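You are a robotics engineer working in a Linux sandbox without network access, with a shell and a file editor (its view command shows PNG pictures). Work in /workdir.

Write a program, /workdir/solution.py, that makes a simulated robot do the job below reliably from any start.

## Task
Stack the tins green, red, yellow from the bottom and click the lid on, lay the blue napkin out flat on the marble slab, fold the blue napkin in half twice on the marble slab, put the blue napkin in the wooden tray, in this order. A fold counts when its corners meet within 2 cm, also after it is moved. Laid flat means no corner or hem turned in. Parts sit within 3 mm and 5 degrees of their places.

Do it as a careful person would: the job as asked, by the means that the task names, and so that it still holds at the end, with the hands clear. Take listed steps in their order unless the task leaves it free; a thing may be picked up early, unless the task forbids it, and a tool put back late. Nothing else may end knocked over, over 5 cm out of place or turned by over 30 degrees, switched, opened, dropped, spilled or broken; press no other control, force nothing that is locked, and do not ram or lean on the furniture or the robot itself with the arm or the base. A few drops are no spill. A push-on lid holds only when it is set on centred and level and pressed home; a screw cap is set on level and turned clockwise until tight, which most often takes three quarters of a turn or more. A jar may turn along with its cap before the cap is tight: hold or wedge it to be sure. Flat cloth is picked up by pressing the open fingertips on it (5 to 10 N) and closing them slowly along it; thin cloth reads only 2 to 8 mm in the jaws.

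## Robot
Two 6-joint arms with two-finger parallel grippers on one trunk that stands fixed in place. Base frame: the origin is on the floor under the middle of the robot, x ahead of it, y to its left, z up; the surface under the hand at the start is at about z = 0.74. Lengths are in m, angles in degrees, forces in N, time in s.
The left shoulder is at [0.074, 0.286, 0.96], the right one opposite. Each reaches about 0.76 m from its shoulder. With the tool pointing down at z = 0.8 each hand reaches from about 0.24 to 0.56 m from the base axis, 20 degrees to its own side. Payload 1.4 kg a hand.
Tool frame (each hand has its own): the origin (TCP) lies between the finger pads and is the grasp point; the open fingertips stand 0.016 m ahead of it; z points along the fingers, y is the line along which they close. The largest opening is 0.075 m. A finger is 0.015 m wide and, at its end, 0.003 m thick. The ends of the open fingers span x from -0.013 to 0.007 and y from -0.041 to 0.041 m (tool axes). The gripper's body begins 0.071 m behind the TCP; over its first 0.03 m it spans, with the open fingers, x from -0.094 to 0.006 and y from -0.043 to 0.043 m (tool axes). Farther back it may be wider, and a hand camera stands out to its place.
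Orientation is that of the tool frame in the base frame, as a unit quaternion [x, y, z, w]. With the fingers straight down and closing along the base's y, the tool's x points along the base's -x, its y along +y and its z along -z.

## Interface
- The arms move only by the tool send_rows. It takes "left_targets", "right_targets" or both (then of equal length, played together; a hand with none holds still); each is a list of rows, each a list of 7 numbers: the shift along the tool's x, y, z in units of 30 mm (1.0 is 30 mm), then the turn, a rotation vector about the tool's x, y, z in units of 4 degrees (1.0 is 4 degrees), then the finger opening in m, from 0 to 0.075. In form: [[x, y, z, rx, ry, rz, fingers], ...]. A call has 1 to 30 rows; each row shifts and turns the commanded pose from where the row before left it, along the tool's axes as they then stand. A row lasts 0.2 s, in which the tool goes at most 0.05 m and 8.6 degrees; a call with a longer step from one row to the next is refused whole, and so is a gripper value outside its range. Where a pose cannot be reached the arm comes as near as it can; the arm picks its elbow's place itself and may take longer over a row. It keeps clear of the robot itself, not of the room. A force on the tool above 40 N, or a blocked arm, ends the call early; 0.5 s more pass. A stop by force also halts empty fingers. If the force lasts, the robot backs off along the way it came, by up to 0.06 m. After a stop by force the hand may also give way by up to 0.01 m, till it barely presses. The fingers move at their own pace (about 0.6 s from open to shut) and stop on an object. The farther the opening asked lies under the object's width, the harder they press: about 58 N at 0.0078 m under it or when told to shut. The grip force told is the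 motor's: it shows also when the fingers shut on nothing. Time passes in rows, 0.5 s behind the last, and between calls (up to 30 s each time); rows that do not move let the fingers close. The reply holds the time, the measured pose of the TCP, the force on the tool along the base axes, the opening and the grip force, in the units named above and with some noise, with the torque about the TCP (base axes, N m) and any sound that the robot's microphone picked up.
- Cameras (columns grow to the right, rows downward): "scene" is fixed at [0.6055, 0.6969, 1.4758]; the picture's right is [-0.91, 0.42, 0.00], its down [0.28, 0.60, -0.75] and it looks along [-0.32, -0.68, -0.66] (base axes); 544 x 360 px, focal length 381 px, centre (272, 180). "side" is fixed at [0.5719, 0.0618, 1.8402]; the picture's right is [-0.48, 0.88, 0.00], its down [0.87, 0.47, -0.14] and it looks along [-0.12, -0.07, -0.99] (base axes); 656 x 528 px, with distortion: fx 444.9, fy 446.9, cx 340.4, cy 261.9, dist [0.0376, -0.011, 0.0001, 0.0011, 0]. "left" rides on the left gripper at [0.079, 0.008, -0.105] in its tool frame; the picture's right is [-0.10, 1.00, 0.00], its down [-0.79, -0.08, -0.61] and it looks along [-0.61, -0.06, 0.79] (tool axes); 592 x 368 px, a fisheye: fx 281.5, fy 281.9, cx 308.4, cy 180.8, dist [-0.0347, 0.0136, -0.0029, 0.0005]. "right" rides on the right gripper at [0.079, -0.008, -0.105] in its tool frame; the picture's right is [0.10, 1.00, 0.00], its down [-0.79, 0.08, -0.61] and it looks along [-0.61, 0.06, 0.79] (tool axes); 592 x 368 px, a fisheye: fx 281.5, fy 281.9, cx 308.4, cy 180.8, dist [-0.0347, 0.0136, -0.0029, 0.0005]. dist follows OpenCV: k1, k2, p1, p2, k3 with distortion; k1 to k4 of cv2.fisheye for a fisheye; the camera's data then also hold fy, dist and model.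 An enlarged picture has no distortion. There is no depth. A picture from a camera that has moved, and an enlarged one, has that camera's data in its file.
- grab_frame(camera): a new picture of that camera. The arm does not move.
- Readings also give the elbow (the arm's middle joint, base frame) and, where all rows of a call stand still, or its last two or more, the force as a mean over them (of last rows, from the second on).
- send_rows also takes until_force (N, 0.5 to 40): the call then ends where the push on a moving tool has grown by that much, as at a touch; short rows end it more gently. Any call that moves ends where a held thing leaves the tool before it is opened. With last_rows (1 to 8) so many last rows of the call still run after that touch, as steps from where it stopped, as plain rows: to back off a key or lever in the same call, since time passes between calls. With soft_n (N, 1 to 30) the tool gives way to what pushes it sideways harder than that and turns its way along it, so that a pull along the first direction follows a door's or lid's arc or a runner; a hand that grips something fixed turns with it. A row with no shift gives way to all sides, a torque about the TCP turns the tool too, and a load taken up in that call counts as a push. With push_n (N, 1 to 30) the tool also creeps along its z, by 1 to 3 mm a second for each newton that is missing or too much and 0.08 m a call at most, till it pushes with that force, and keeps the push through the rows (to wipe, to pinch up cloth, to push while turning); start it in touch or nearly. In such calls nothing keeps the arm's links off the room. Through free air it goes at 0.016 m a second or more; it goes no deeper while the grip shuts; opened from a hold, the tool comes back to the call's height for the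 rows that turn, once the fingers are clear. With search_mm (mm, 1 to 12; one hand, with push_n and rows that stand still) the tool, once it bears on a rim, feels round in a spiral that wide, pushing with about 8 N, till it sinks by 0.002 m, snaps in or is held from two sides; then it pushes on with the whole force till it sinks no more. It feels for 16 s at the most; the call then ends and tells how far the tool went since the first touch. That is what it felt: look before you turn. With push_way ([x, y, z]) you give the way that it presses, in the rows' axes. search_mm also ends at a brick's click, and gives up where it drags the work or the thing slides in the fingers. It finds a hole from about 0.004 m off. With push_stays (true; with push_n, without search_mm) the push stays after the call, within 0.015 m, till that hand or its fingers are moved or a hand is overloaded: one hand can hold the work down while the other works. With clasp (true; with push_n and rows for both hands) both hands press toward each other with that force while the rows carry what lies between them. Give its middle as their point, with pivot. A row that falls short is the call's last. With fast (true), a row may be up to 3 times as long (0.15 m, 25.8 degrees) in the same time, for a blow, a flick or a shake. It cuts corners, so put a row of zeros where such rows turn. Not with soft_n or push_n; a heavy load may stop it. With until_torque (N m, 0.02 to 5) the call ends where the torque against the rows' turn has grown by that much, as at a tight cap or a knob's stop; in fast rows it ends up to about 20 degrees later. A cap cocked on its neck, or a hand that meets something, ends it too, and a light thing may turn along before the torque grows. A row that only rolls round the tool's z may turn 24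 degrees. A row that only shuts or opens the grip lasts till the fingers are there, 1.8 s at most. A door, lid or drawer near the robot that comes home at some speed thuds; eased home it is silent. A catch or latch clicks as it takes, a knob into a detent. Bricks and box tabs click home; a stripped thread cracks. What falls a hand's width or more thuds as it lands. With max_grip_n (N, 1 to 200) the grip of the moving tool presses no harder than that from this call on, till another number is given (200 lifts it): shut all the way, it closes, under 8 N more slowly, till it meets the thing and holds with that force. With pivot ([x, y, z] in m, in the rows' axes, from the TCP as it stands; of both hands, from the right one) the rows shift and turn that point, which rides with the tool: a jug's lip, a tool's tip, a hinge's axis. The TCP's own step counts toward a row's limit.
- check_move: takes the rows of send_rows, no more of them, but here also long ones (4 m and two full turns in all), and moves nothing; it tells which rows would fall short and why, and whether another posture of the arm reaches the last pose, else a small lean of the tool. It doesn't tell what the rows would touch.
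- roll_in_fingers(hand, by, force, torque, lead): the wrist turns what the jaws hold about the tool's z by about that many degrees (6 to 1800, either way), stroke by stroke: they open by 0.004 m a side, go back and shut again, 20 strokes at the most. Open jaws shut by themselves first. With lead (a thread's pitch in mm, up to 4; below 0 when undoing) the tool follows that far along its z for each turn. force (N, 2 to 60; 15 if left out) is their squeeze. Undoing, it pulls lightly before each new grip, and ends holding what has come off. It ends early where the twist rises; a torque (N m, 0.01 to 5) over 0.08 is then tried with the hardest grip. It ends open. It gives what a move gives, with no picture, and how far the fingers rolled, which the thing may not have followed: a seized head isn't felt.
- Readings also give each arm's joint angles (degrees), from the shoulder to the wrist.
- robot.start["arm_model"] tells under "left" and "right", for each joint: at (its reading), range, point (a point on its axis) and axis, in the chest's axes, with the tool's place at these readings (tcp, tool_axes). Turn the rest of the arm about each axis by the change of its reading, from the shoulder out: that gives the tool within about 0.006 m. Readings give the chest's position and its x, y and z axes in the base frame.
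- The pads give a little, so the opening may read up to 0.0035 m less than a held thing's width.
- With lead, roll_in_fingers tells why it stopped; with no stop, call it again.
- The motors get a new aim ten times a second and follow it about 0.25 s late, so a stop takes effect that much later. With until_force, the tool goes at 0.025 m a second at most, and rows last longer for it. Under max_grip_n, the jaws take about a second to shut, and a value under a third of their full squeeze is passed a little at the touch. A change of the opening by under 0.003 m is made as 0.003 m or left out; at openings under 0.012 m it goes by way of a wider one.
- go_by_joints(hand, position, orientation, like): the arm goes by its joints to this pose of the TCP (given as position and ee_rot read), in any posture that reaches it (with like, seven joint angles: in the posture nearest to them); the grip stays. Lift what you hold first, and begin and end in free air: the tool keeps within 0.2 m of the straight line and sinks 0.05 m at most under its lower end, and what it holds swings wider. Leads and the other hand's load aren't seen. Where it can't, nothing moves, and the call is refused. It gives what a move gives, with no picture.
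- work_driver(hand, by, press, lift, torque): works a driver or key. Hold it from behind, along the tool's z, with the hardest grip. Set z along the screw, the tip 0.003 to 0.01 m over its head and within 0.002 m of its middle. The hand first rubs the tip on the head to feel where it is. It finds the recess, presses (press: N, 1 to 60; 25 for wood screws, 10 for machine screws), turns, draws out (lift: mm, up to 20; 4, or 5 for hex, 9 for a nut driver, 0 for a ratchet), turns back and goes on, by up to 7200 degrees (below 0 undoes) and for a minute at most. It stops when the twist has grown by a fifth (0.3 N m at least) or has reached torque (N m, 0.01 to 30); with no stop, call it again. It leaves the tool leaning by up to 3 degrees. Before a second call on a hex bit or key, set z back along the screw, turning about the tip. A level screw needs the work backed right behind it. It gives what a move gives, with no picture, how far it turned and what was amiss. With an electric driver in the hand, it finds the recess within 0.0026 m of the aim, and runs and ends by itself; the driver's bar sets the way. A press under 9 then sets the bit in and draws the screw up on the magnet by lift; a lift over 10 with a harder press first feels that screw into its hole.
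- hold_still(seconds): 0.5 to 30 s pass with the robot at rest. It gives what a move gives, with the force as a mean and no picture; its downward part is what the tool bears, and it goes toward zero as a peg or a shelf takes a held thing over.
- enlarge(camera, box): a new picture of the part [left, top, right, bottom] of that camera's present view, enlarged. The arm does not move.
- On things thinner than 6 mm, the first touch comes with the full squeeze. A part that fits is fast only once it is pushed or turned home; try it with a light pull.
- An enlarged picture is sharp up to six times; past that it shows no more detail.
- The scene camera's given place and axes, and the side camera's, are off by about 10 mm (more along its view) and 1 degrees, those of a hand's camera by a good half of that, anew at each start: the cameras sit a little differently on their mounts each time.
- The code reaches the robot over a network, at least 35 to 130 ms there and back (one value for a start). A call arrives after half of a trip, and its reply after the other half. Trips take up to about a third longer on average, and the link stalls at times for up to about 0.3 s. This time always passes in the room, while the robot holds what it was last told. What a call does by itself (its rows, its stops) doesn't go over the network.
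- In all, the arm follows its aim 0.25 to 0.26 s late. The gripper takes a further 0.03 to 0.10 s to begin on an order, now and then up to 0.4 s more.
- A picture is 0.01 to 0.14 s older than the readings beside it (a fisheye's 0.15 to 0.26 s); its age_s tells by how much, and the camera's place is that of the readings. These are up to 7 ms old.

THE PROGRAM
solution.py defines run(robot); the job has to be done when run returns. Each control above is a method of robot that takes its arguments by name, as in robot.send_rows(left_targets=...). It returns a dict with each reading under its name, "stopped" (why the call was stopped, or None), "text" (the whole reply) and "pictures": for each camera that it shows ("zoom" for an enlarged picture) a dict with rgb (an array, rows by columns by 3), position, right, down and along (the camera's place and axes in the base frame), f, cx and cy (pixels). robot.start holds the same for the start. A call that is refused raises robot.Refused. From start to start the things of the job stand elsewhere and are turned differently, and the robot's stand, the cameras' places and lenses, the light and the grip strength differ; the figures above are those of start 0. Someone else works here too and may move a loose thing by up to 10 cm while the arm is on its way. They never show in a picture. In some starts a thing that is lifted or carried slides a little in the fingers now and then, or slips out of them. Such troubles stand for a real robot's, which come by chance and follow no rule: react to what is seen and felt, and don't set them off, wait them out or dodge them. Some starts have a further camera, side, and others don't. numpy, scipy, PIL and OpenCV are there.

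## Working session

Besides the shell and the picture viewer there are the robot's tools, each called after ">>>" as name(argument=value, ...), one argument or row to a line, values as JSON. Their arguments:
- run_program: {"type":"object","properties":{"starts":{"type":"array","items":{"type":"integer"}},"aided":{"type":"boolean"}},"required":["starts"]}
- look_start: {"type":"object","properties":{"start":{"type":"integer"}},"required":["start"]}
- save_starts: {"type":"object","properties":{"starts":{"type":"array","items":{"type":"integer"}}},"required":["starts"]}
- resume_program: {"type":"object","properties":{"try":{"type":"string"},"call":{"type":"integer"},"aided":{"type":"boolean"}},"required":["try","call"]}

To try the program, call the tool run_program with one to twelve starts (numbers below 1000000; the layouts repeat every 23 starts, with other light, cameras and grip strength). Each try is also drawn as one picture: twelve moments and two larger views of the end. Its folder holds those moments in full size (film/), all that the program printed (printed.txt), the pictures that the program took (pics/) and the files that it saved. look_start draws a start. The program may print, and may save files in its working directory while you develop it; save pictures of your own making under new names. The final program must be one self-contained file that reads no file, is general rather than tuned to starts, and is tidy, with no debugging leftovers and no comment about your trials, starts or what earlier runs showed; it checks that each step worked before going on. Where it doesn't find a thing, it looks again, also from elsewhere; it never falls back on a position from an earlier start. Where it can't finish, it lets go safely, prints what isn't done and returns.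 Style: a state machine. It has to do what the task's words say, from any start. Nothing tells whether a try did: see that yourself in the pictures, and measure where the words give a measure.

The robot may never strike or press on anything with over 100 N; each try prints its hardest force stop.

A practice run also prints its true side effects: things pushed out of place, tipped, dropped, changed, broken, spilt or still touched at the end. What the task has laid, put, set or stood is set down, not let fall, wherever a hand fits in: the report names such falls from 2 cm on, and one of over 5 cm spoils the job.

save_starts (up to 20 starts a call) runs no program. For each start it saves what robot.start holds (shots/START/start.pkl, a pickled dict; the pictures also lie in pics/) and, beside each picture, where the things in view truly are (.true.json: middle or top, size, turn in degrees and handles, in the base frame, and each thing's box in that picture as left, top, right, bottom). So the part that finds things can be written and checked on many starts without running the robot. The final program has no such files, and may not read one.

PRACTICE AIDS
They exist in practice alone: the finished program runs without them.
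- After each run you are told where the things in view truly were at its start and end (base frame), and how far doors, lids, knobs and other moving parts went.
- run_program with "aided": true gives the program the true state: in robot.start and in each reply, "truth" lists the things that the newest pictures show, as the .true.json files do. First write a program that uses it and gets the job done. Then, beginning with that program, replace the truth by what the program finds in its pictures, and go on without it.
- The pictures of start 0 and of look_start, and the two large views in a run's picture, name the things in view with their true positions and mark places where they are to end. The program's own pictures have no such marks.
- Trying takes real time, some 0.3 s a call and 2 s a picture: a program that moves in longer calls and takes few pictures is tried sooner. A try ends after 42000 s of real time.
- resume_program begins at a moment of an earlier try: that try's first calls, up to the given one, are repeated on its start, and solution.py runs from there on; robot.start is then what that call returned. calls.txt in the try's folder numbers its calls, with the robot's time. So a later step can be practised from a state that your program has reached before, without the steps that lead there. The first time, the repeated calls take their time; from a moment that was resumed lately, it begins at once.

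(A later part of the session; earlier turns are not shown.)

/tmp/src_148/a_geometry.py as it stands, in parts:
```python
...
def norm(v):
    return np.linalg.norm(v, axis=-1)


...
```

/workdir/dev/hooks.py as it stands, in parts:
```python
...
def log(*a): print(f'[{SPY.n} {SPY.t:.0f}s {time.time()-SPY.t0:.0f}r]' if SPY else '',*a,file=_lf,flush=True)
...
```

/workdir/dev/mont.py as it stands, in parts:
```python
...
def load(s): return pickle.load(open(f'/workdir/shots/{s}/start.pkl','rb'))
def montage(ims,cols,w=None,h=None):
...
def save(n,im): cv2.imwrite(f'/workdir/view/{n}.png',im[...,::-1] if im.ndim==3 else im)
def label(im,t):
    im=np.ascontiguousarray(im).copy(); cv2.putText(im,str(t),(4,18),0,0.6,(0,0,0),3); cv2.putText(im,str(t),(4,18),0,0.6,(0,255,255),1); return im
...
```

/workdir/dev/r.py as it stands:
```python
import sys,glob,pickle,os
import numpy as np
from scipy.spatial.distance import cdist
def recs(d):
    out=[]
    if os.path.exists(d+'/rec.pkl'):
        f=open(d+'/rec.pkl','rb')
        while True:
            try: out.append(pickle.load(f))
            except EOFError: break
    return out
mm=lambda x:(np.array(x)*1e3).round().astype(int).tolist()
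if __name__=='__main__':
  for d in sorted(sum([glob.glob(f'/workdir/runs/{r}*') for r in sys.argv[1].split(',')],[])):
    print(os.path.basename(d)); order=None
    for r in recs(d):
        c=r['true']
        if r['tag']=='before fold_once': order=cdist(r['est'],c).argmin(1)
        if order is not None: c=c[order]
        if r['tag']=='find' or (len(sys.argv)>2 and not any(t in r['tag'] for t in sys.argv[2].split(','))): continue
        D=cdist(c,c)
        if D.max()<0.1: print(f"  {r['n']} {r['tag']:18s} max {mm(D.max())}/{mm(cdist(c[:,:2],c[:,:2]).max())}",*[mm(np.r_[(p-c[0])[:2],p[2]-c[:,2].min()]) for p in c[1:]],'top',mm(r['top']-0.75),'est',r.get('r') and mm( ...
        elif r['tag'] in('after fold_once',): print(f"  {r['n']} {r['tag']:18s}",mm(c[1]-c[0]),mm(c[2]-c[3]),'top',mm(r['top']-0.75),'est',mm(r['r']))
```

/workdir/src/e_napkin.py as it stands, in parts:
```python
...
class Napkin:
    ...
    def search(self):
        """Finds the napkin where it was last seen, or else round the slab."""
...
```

View /workdir/view/v.png

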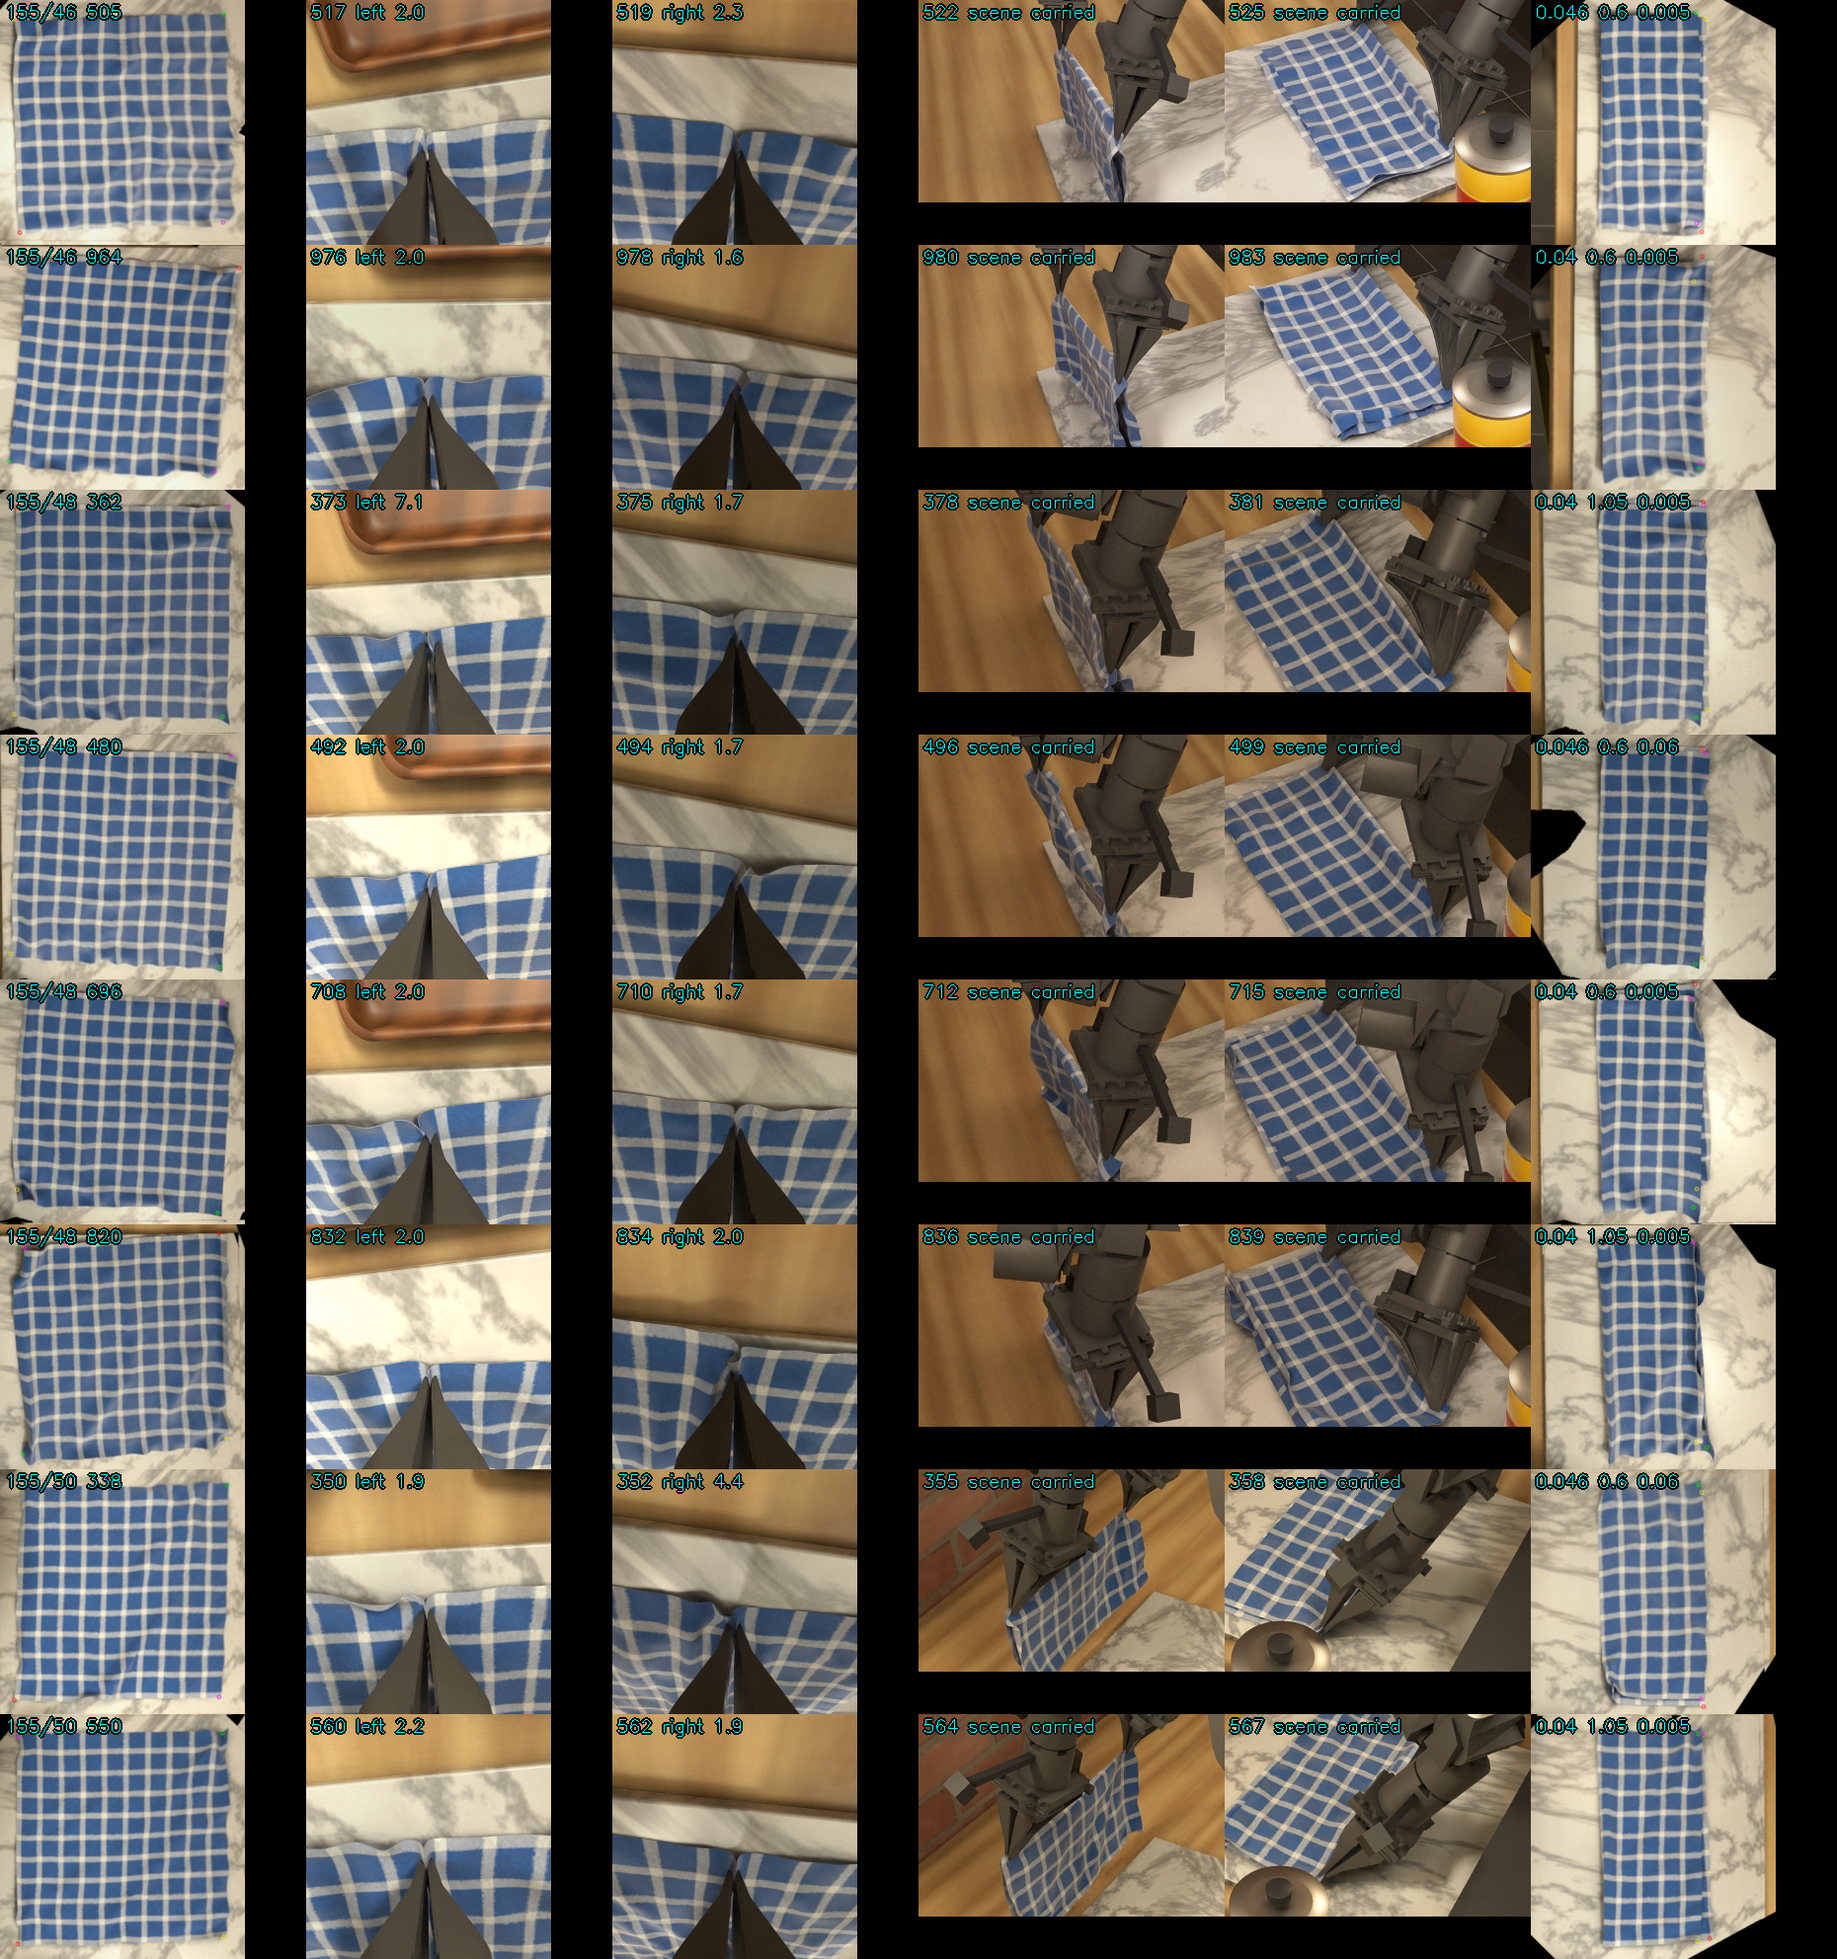

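```bash
cd /workdir/dev && python3 - <<'EOF'
from r import *
D=[]
for d in sorted(glob.glob('/workdir/runs/155*')+glob.glob('/workdir/runs/15[23]*')):
    on=False
    for r in recs(d):
        if r['tag']=='before fold_once':
            order=cdist(r['est'],r['true']).argmin(1); on=True
            def sh(c): al=c[2]+c[3]-c[0]-c[1]; al/=np.linalg.norm(al); return (c[1]+c[2]-c[0]-c[3])/2@al
            s=sh(r['true'][order]),sh(r['est'])
        if r['tag']=='after fold_once': c=r['true'][order]; D.append([*s,(c[1]+c[2]-c[0]-c[3])[1]/2])
D=np.array(D)*1e3; print(D.round().astype(int).T); print(np.corrcoef(D.T)[2], np.polyfit(D[:,0],D[:,2],1))
EOF
cat > rem.py <<'EOF'
# rem.py runs who first count: before/after pairs
from lib import *
a=sys.argv[1:]; S=int(os.environ.get('S',300)); ims=[]
def plan(n,r=195):
    im=cv2.imdecode(n['im'],1); h=im.shape[0]//2
    px=lambda p:tuple(int(v) for v in (np.array(p)-n['centre'])[:2]*1000+h)
    if n['true'] is not None:
        for p,c in zip(n['true'],[(255,0,0),(255,255,0),(0,255,0),(255,0,255)]): cv2.circle(im,px(p),3+int(max(p[2]-n['slab']['centre'][2],0)*500),c,2)
    x,y=px(n['c']); return cv2.resize(cv2.getRectSubPix(im,(2*r,2*r),(x,y)),(S,S),interpolation=cv2.INTER_AREA)
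import re
for d in sorted(sum([glob.glob(f'/workdir/runs/{x}*') for x in a[0].split(',')],[])):
    ns=[pickle.load(open(f,'rb')) for f in sorted(glob.glob(d+'/n/*.pkl'))]
    fl={int(l[1:].split()[0]):eval(re.search(r'flaw (\[.*?\])',l).group(1)) for l in open(d+'/log.txt') if '  flaw' in l}
    for p,n in zip(ns,ns[1:]):
        if n['who']==a[1]:
            im=plan(p); f=[v for k,v in fl.items() if p['n']<=k<n['n']]
            if f: cv2.drawMarker(im,tuple(int(S/2+v*S/390) for v in f[0]),(255,0,0),0,16,2)
            ims+=[label(im,f"{d[-2:]} {p['n']} {p['open']}"),label(plan(n),f"-> {n['open']}")]
print(len(ims)//2); save('v',montage(ims[2*int(a[2]):2*int(a[2])+2*int(a[3])],6,S,S))
EOF
python3 rem.py 155 sweep 0 21
```

```text
[[ -2  -2   1  -8 -16  -4   1  18 -20 -15  -9  11 -16 -13   6  -4  18   1
   -5   1  -8   8 -15 -19  -2   6   7 -26]
 [  2   2  -3  -8 -12  -4  -3   7 -18 -16  -9   4 -14  -1   7  -5   9  -4
    2   1 -14  -2 -11 -10  -4   0   5 -17]
 [  4  -4  10 -11 -22   9   8  24  -9 -11   2  18 -25 -15   3  -2  11   2
    3   7  -3   8 -28  -9  10  19  12 -25]]
[0.86777831 0.73101465 1.        ] [1.07746922 3.36497233]
17
```

View /workdir/view/v.png

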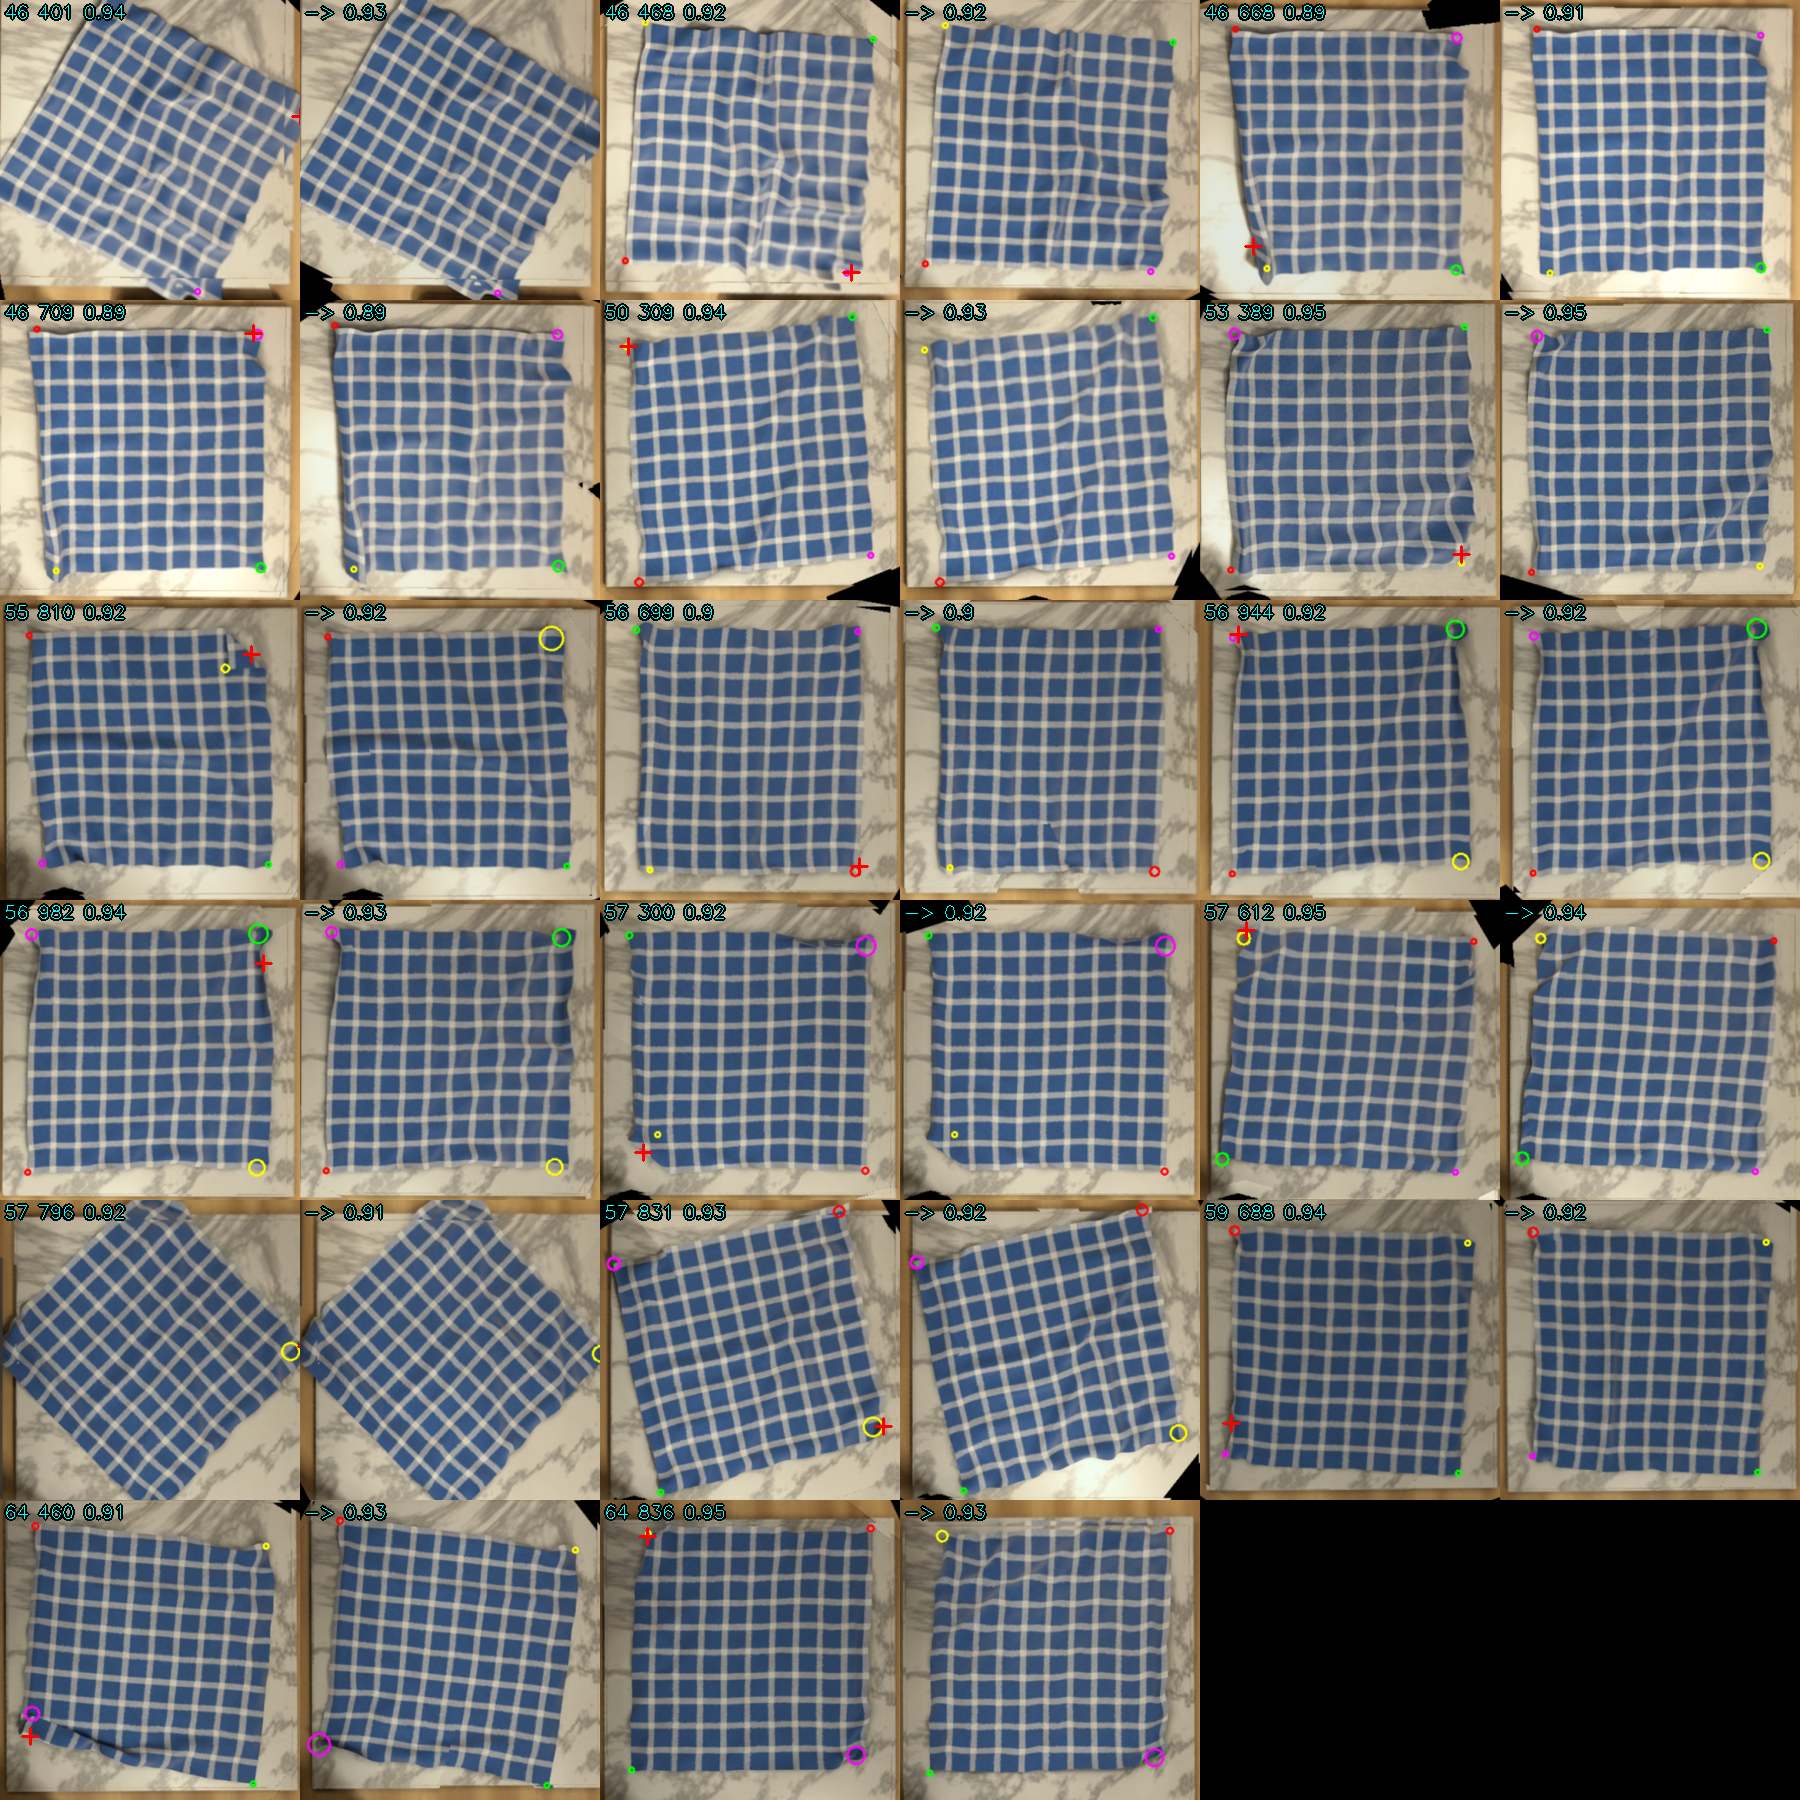

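```bash
cd /workdir && wc -l src/*.py exp/*.py dev/*.py && cat src/e_cloth.py
```

```text
   243 src/a_geometry.py
   180 src/b1_view.py
   127 src/b2_tiffin.py
   145 src/b3_napkin.py
   455 src/c_rig.py
   269 src/d_tiffin.py
   242 src/e_cloth.py
   321 src/e_napkin.py
   145 src/f_job.py
    26 exp/c1.py
    12 exp/c2.py
    18 exp/c3.py
    15 exp/c4.py
    23 exp/cal3.py
    24 exp/cal4.py
    23 exp/calib.py
    48 exp/common.py
    49 exp/common2.py
    61 exp/common3.py
    60 exp/common4.py
     8 exp/d1.py
    28 exp/d2.py
    15 exp/d3.py
    25 exp/d4.py
    14 exp/d5.py
    24 exp/d6.py
     9 exp/d7.py
    22 exp/d8.py
    25 exp/e1.py
     5 exp/f1.py
    24 exp/f2.py
     4 exp/f3.py
     8 exp/f4.py
    12 exp/f5.py
     1 exp/film.py
     1 exp/full.py
     2 exp/g.py
    17 exp/g1.py
    24 exp/g2.py
     8 exp/g3.py
     3 exp/g4.py
   149 exp/geom0.py
    26 exp/h.py
    20 exp/i.py
    33 exp/ident.py
    17 exp/j.py
     7 exp/k.py
   104 exp/lib0.py
    24 exp/loop.py
    40 exp/loop1.py
    25 exp/p.py
    19 exp/probe.py
    21 exp/s1.py
    18 exp/s2.py
    27 exp/t1.py
    78 exp/view0.py
     8 exp/w1.py
    16 dev/cal1.py
    27 dev/cal2.py
    15 dev/cal5.py
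    76 dev/clothhooks.py
    46 dev/dry.py
    24 dev/dry2.py
    16 dev/dry3.py
    20 dev/dry4.py
     9 dev/ed.py
    29 dev/ff.py
    40 dev/hooks.py
    19 dev/id2.py
    32 dev/jobhooks.py
    28 dev/lib.py
     7 dev/m.py
    19 dev/mont.py
    29 dev/n.py
    25 dev/naps.py
    23 dev/r.py
    19 dev/rem.py
    14 dev/seq.py
    15 dev/show.py
    13 dev/summ.py
    15 dev/t.py
    23 dev/t_cloth.py
    11 dev/t_cyc.py
    19 dev/t_f1.py
    22 dev/t_f1b.py
    13 dev/t_f1c.py
    15 dev/t_f2.py
    20 dev/t_fit.py
    24 dev/t_fold.py
    23 dev/t_kin.py
    19 dev/t_lane.py
    26 dev/t_relief.py
    22 dev/t_tins.py
    11 dev/t_tips.py
    17 dev/t_tray.py
     7 dev/v.py
     5 dev/v1.py
    11 dev/v2.py
     9 dev/vv.py
  4254 total


# ---------------------------------------------------------------- handling cloth

@dataclass
class Bite:
    """A pinch at the cloth's edge: the point on the edge, the direction into the cloth, and how much that direction matters."""
    edge: np.ndarray
    inward: np.ndarray
    keenness: float = 3.0
    depth: float = 0.028
    dip: float = np.radians(2)
    later: callable = lambda poses, yaws: 0

    @classmethod
    def astride(cls, point, across, width, keenness=30.0):
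        """A pinch with both fingertips on the cloth, which raises a ridge through a point."""
        return cls(point - (width / 2 - 0.01) * across, across, keenness, width - 0.01, 0.0)

    @property
    def width(self):
        return self.depth + 0.01

    @property
    def middle(self):
        return self.edge + (self.depth - self.width / 2) * self.inward


def drape(start, end, curve=1.25):
    """Points from a high start to a low end along which hanging cloth is laid out without slack."""
    heights = np.linspace(1, 0, 7)[:, None]
    return end + level(start - end) * heights ** curve + (start - end) * UP * heights


class ClothHands:
    """Pinching cloth up, carrying it and letting it go, with one hand or both."""

    def __init__(self, rig):
        self.rig = rig
        self.holders, self.misses = [], 0

    # ------------------------------------------------------------ planning

    def pinch_options(self, arm, bite, other_balls):
        """The cheapest hand poses for a bite, the outer fingertip a little the lower, and their costs."""
        rolls, tilts = np.radians(combinations(np.arange(-112.5, 113, 7.5), np.arange(-42, 46, 6)))
        yaws = arm.outward(bite.middle) + rolls + wrap(bearing(bite.inward) - arm.outward(bite.middle), np.radians(7.5))
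        fingertips = bite.middle + np.array([-1, 1])[:, None, None] * bite.width / 2 * heading(yaws + np.pi / 2)
        surfaces = self.rig.on_surface(np.concatenate([fingertips + offset for offset in ring(0, 0.012, 4)]))[..., 2]
        lowest_edge = np.clip(0.05 * tilts, -0.008, 0.006)[:, None] * AHEAD
        middles = at_height(fingertips.mean(0), surfaces.max(0) + bite.width / 2 * np.sin(bite.dip))
        poses = hand_pose(middles, yaws, tilts) @ pose(np.eye(3), -lowest_edge)
        poses[:, :3, :3] = turn(bite.dip * np.cross(bite.inward, UP)) @ poses[:, :3, :3]
        askew = wrap(yaws + np.pi / 2 - bearing(bite.inward), np.pi)
        costs = (sum(self.rig.strain(arm, shifted(poses, lift * UP), 0.04, other_balls=other_balls) for lift in (0, 0.035))
                 + bite.keenness * askew ** 2 + bite.later(poses, yaws) + tilts ** 2 + 0.02 * rolls ** 2 + 200 * np.ptp(surfaces, axis=0))
        cheapest = np.argsort(costs)[:100]
        return poses[cheapest], costs[cheapest]

    def plan_pinches(self, bites):
        """A pose for each hand's bite, and their cost."""
        other_balls = NO_ARM if len(bites) == 2 else None
        poses, costs = zip(*(self.pinch_options(arm, bite, other_balls) for arm, bite in bites.items()))
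        total = costs[0]
        if len(bites) == 2:
            first, second = (arm.balls(arm.solve(options)[0], 0.04) for arm, options in zip(bites, poses))
            apart = arms_apart(first[:, None], second)
            total = costs[0][:, None] + costs[1] + np.where(apart > 0.012, np.maximum(1 - apart / 0.04, 0), np.inf)
        picks = np.unravel_index(total.argmin(), total.shape)
        return {arm: options[pick] for arm, options, pick in zip(bites, poses, picks)}, total.min()

    @staticmethod
    def overturn(arm, goal, twist):
        """The cost of pinching so that the wrist is overturned once it has made a twist on its way to a goal."""
        return lambda poses, yaws: 3 * np.maximum(np.abs(yaws + twist - arm.outward(goal)) - 1.85, 0) ** 2

    def stiff_carry(self, arm, way, turned):
        """The cost of pinching so that the hand, once turned, cannot keep its attitude along a way."""
        return lambda poses, yaws: 3 * np.minimum(self.rig.strain(arm, pose(turned @ poses[:, :3, :3], way[:, None]), 0.025, (), NO_ARM), 2).mean(0)

    def nearest_route(self, arm, start, wishes, other_balls=None, rigour=5):
        """Hand poses at the wished places; where reach and room demand it they lean about the held edge, or else wring it."""
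        steps = np.array([-75, -58, -42, -28, -16, -7, 0, 7, 16, 28, 42, 58, 75])
        rolls, slants, leans = np.radians(combinations(steps[1:-1], steps, np.arange(-78, 79, 13)))
        closing = wishes[:, None, :3, 1]
        turns = yawed(rolls) @ turn(leans[:, None] * unit(np.cross(UP, closing))) @ turn(slants[:, None] * closing)
        options = pose(turns @ wishes[:, None, :3, :3], wishes[:, None, :3, 3])
        late = 8 * np.linspace(0, 1, len(wishes))[:, None] ** 8
        costs = (0.5 + late) * leans ** 2 + (rigour + late) * (rolls ** 2 + slants ** 2) + 100 * (arm.chain.solve(options)[1] < 0)
        kept = np.arange(len(wishes))[:, None], np.argsort(costs)[:, :600]
        costs = costs[kept] + 3 * self.rig.strain(arm, options[kept], 0.025, other_balls=other_balls)
        return self.rig.cheapest_route(arm, options[kept], costs, start)

    def plan_carry(self, starts, ways, twist, lean, rigour):
        """Routes through each hand's points, and their cost; the hands turn by twist and end leaning into the last leg."""
        ways = {arm: np.array([starts[arm][:3, 3], *way]) for arm, way in ways.items()}
        legs = np.diff(list(ways.values()), axis=1)
        counts = np.ceil(norm(legs).max(0) / 0.044).astype(int)
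        shares = np.linspace(0, 1, counts.sum() + 1)[1:]
        lean_axis = np.cross(UP, unit(level(legs[:, -1].sum(0))))
        turns = turn(lean * shares[:, None] ** 2 * lean_axis) @ yawed(twist * np.minimum(2 * shares, 1))
        wishes = {arm: pose(turns @ starts[arm][:3, :3],
                            np.concatenate([np.linspace(a, b, n + 1)[1:] for a, b, n in zip(way, way[1:], counts)]))
                  for arm, way in ways.items()}
        plans = []
        for order in itertools.permutations(ways):
            routes, total, balls = {}, 0.0, None if len(ways) == 1 else NO_ARM
            for arm in order:
                routes[arm], cost = self.nearest_route(arm, starts[arm], wishes[arm], balls, rigour)
                total, balls = total + cost, arm.balls(arm.solve(routes[arm])[0], 0.025)[:, None]
            plans.append((routes, total / len(shares)))
        return min(plans, key=lambda plan: plan[1])

    # ------------------------------------------------------------ doing

    @staticmethod
    def holds_cloth(arm):
        return 0.0008 < arm.opening < 0.02

    def check_hold(self, arms):
        if not all(map(self.holds_cloth, arms)):
            raise Setback("the napkin slipped from the fingers")

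    def touch(self, bites, force):
        """Presses each hand's fingertips on the cloth at its bite."""
        rig = self.rig
        for other in map(rig.other, reversed(bites)):
            if other not in self.holders:
                rig.rest(other)
        poses, cost = self.plan_pinches(bites)
        if np.isinf(cost):
            raise Setback("the napkin cannot be reached there")
        for arm, target in poses.items():
            rig.travel(arm, shifted(target, 0.035 * UP - 0.025 * target[:3, 2]), bites[arm].width)
        over = {arm: shifted(target, 0.007 * UP) for arm, target in poses.items()}
        rig.follow({arm: [shifted(target, 0.025 * UP), target] for arm, target in over.items()}, 0.015)
        rig.settle(over, 0.0012, 3)
        rig.press(dict.fromkeys(bites, -force * UP), 2, 0.006)

    def pinch(self, bites):
        """Shuts the fingertips slowly along the cloth, the inner ones staying put; after a miss they press harder."""
        rig = self.rig
        self.touch(bites, 6 + 2 * (self.misses % 3))
        self.holders += bites
        rig.press({arm: 1.5 * bite.inward for arm, bite in bites.items()}, 1)
        shut = np.r_[np.linspace(0, 0.65, 7)[1:], 1]
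        try:
            rig.send({arm: arm.shifted_aims(shut[:, None] * bite.width / 2 * bite.inward) for arm, bite in bites.items()},
                     {arm: (1 - shut) * bite.width for arm, bite in bites.items()})
        except Setback:
            rig.set_jaws(dict.fromkeys(bites, 0.0))
        self.misses = 0 if all(map(self.holds_cloth, bites)) else self.misses + 1
        if self.misses:
            self.release(bites)
            raise Setback("the cloth did not come up between the fingers")

    def gather(self, bites, force, lift=0.0):
        """Raises a ridge between the fingertips and shuts them on it, lifted by so much; a ridge that bunches is spread again."""
        rig = self.rig
        self.touch(bites, force)
        pressed = {arm: [arm.aim] * 5 for arm in bites}
        openings = {arm: bite.width * np.linspace(1, 0.3, 6) for arm, bite in bites.items()}
        self.holders += bites
        rig.send(pressed, {arm: openings[arm][1:] for arm in bites})
        if lift:
            rig.send({arm: [arm.solve(shifted(arm.pose, lift * UP))[0]] * 2 for arm in bites})
        rig.set_jaws(dict.fromkeys(bites, 0.0))
        if not all(self.holds_cloth(arm) and arm.opening < JAM for arm in bites):
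            self.holders = []
            rig.set_jaws({arm: openings[arm][-1] for arm in bites})
            rig.send(pressed, {arm: openings[arm][-2::-1] for arm in bites})
            self.withdraw(bites)
            raise Setback("the cloth did not come up in a clean ridge")

    def sweep(self, arm, spot, outward):
        """Pins the cloth at a spot with one fingertip while the other, a little higher, brushes outward over it."""
        bite = Bite(spot, -outward, 10.0, 0.004, np.radians(-4))
        openings = np.linspace(bite.width, JAW_OPEN, 10)[1:]
        self.touch({arm: bite}, 4)
        self.rig.send({arm: arm.shifted_aims(0.6 * (openings - bite.width)[:, None] * outward)}, {arm: openings})
        self.withdraw([arm])

    def carry(self, ways, twist=0.0, lean=0.0, pace=0.03, rigour=5):
        """Takes the holding hands through their points, pausing at the top."""
        routes, cost = self.plan_carry({arm: arm.pose for arm in ways}, ways, twist, lean, rigour)
        if np.isinf(cost):
            raise Setback("no free way for the napkin")
        heights = np.mean(list(routes.values()), axis=0)[:, 2, 3]
        stops = sorted({0, 1 + heights.argmax(), len(heights)})
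        for first, last in zip(stops, stops[1:]):
            self.rig.follow({arm: route[first:last] for arm, route in routes.items()}, pace)
            self.check_hold(ways)

    def release(self, arms):
        """Opens the jaws and draws the fingers out backwards."""
        rig, arms = self.rig, list(arms)
        self.holders = [arm for arm in self.holders if arm not in arms]
        rig.set_jaws(dict.fromkeys(arms, 0.025))
        self.withdraw(arms)

    def withdraw(self, arms):
        steps = np.array([[0, 0.002], [0.012, 0.002], [0.024, 0.002], [0.035, 0.004], [0.04, 0.015], [0.04, 0.035]])
        self.rig.follow({arm: self.nearest_route(arm, arm.pose, shifted(arm.pose, steps @ [-arm.pose[:3, 2], UP]))[0]
                         for arm in arms}, 0.014)

    def plan_slide(self, arm, start, goal, twist, facing, leads):
        """The cost of sliding cloth with an arm, that arm, and its hand's poses."""
        rig, best_lead = self.rig, leads[0]
        yaws, tilts, leads = combinations(facing + np.radians(np.arange(0, 360, 15)), np.radians(np.arange(-40, 41, 10)), leads)
        shares = np.linspace(0, 1, int(max(norm(goal - start) / 0.014, abs(twist) / 0.08)) + 4)[:, None]
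        chords = shares * np.sinc(shares * twist / 2 / np.pi) / np.sinc(twist / 2 / np.pi)
        middles = start + chords[..., None] * (yawed((shares - 1) * twist / 2) @ (goal - start))
        tips = middles + leads[:, None] * heading(facing + shares * twist)
        floor = rig.on_surface(goal)[2]
        poses = hand_pose(at_height(tips, floor + 0.006), yaws + shares * twist, tilts)
        stations = poses[np.linspace(0, len(poses) - 1, 5).astype(int)]
        costs = (sum(rig.strain(arm, shifted(stations, lift * UP), JAW_OPEN, (), NO_ARM).sum(0) for lift in (0, 0.035))
                 + 2 * wrap(yaws - facing, np.pi) ** 2 + tilts ** 2 + 30 * np.abs(leads - best_lead)
                 + 10 * (rig.on_surface(tips + ring(0, 0.015, 4)[:, None, None])[..., 2] != floor).any(1).mean(0))
        return costs.min(), arm, poses[:, costs.argmin()]

    def slide(self, start, goal, twist, facing, leads, force=6):
        """Moves flat cloth like a sheet, its middle from start to goal, under open fingertips that face a bearing.

        They press at one of the leads ahead of its middle, the first if they can.
        """
        rig = self.rig
        cost, arm, poses = min((self.plan_slide(arm, start, goal, twist, facing, leads) for arm in rig.arms), key=lambda plan: plan[0])
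        if np.isinf(cost):
            raise Setback("the napkin cannot be slid there")
        rig.rest(rig.other(arm))
        rig.travel(arm, shifted(poses[0], 0.035 * UP))
        rig.go(arm, poses[0], 0.015)
        rig.settle({arm: poses[0]}, 0.0015, 2)
        rig.press({arm: -force * UP}, 3)
        angles, touched = arm.solve(poses)[0], arm.tip
        track = angles + arm.chain.torques(angles, poses[:, :3, 3], -force * UP) / JOINT_STIFFNESS
        rig.send({arm: track[1:] - track[0] + arm.aim})
        lag = level(poses[-1, :3, 3] - poses[0, :3, 3] + touched - arm.tip)
        rig.swing({arm: arm.aim + arm.solve(shifted(poses[-1], lag))[0] - angles[-1]}, 0.012)
        rig.swing({arm: arm.solve(shifted(arm.pose, 0.002 * UP))[0]}, 0.015)
        rig.go(arm, shifted(poses[-1], 0.035 * UP), 0.015)
```

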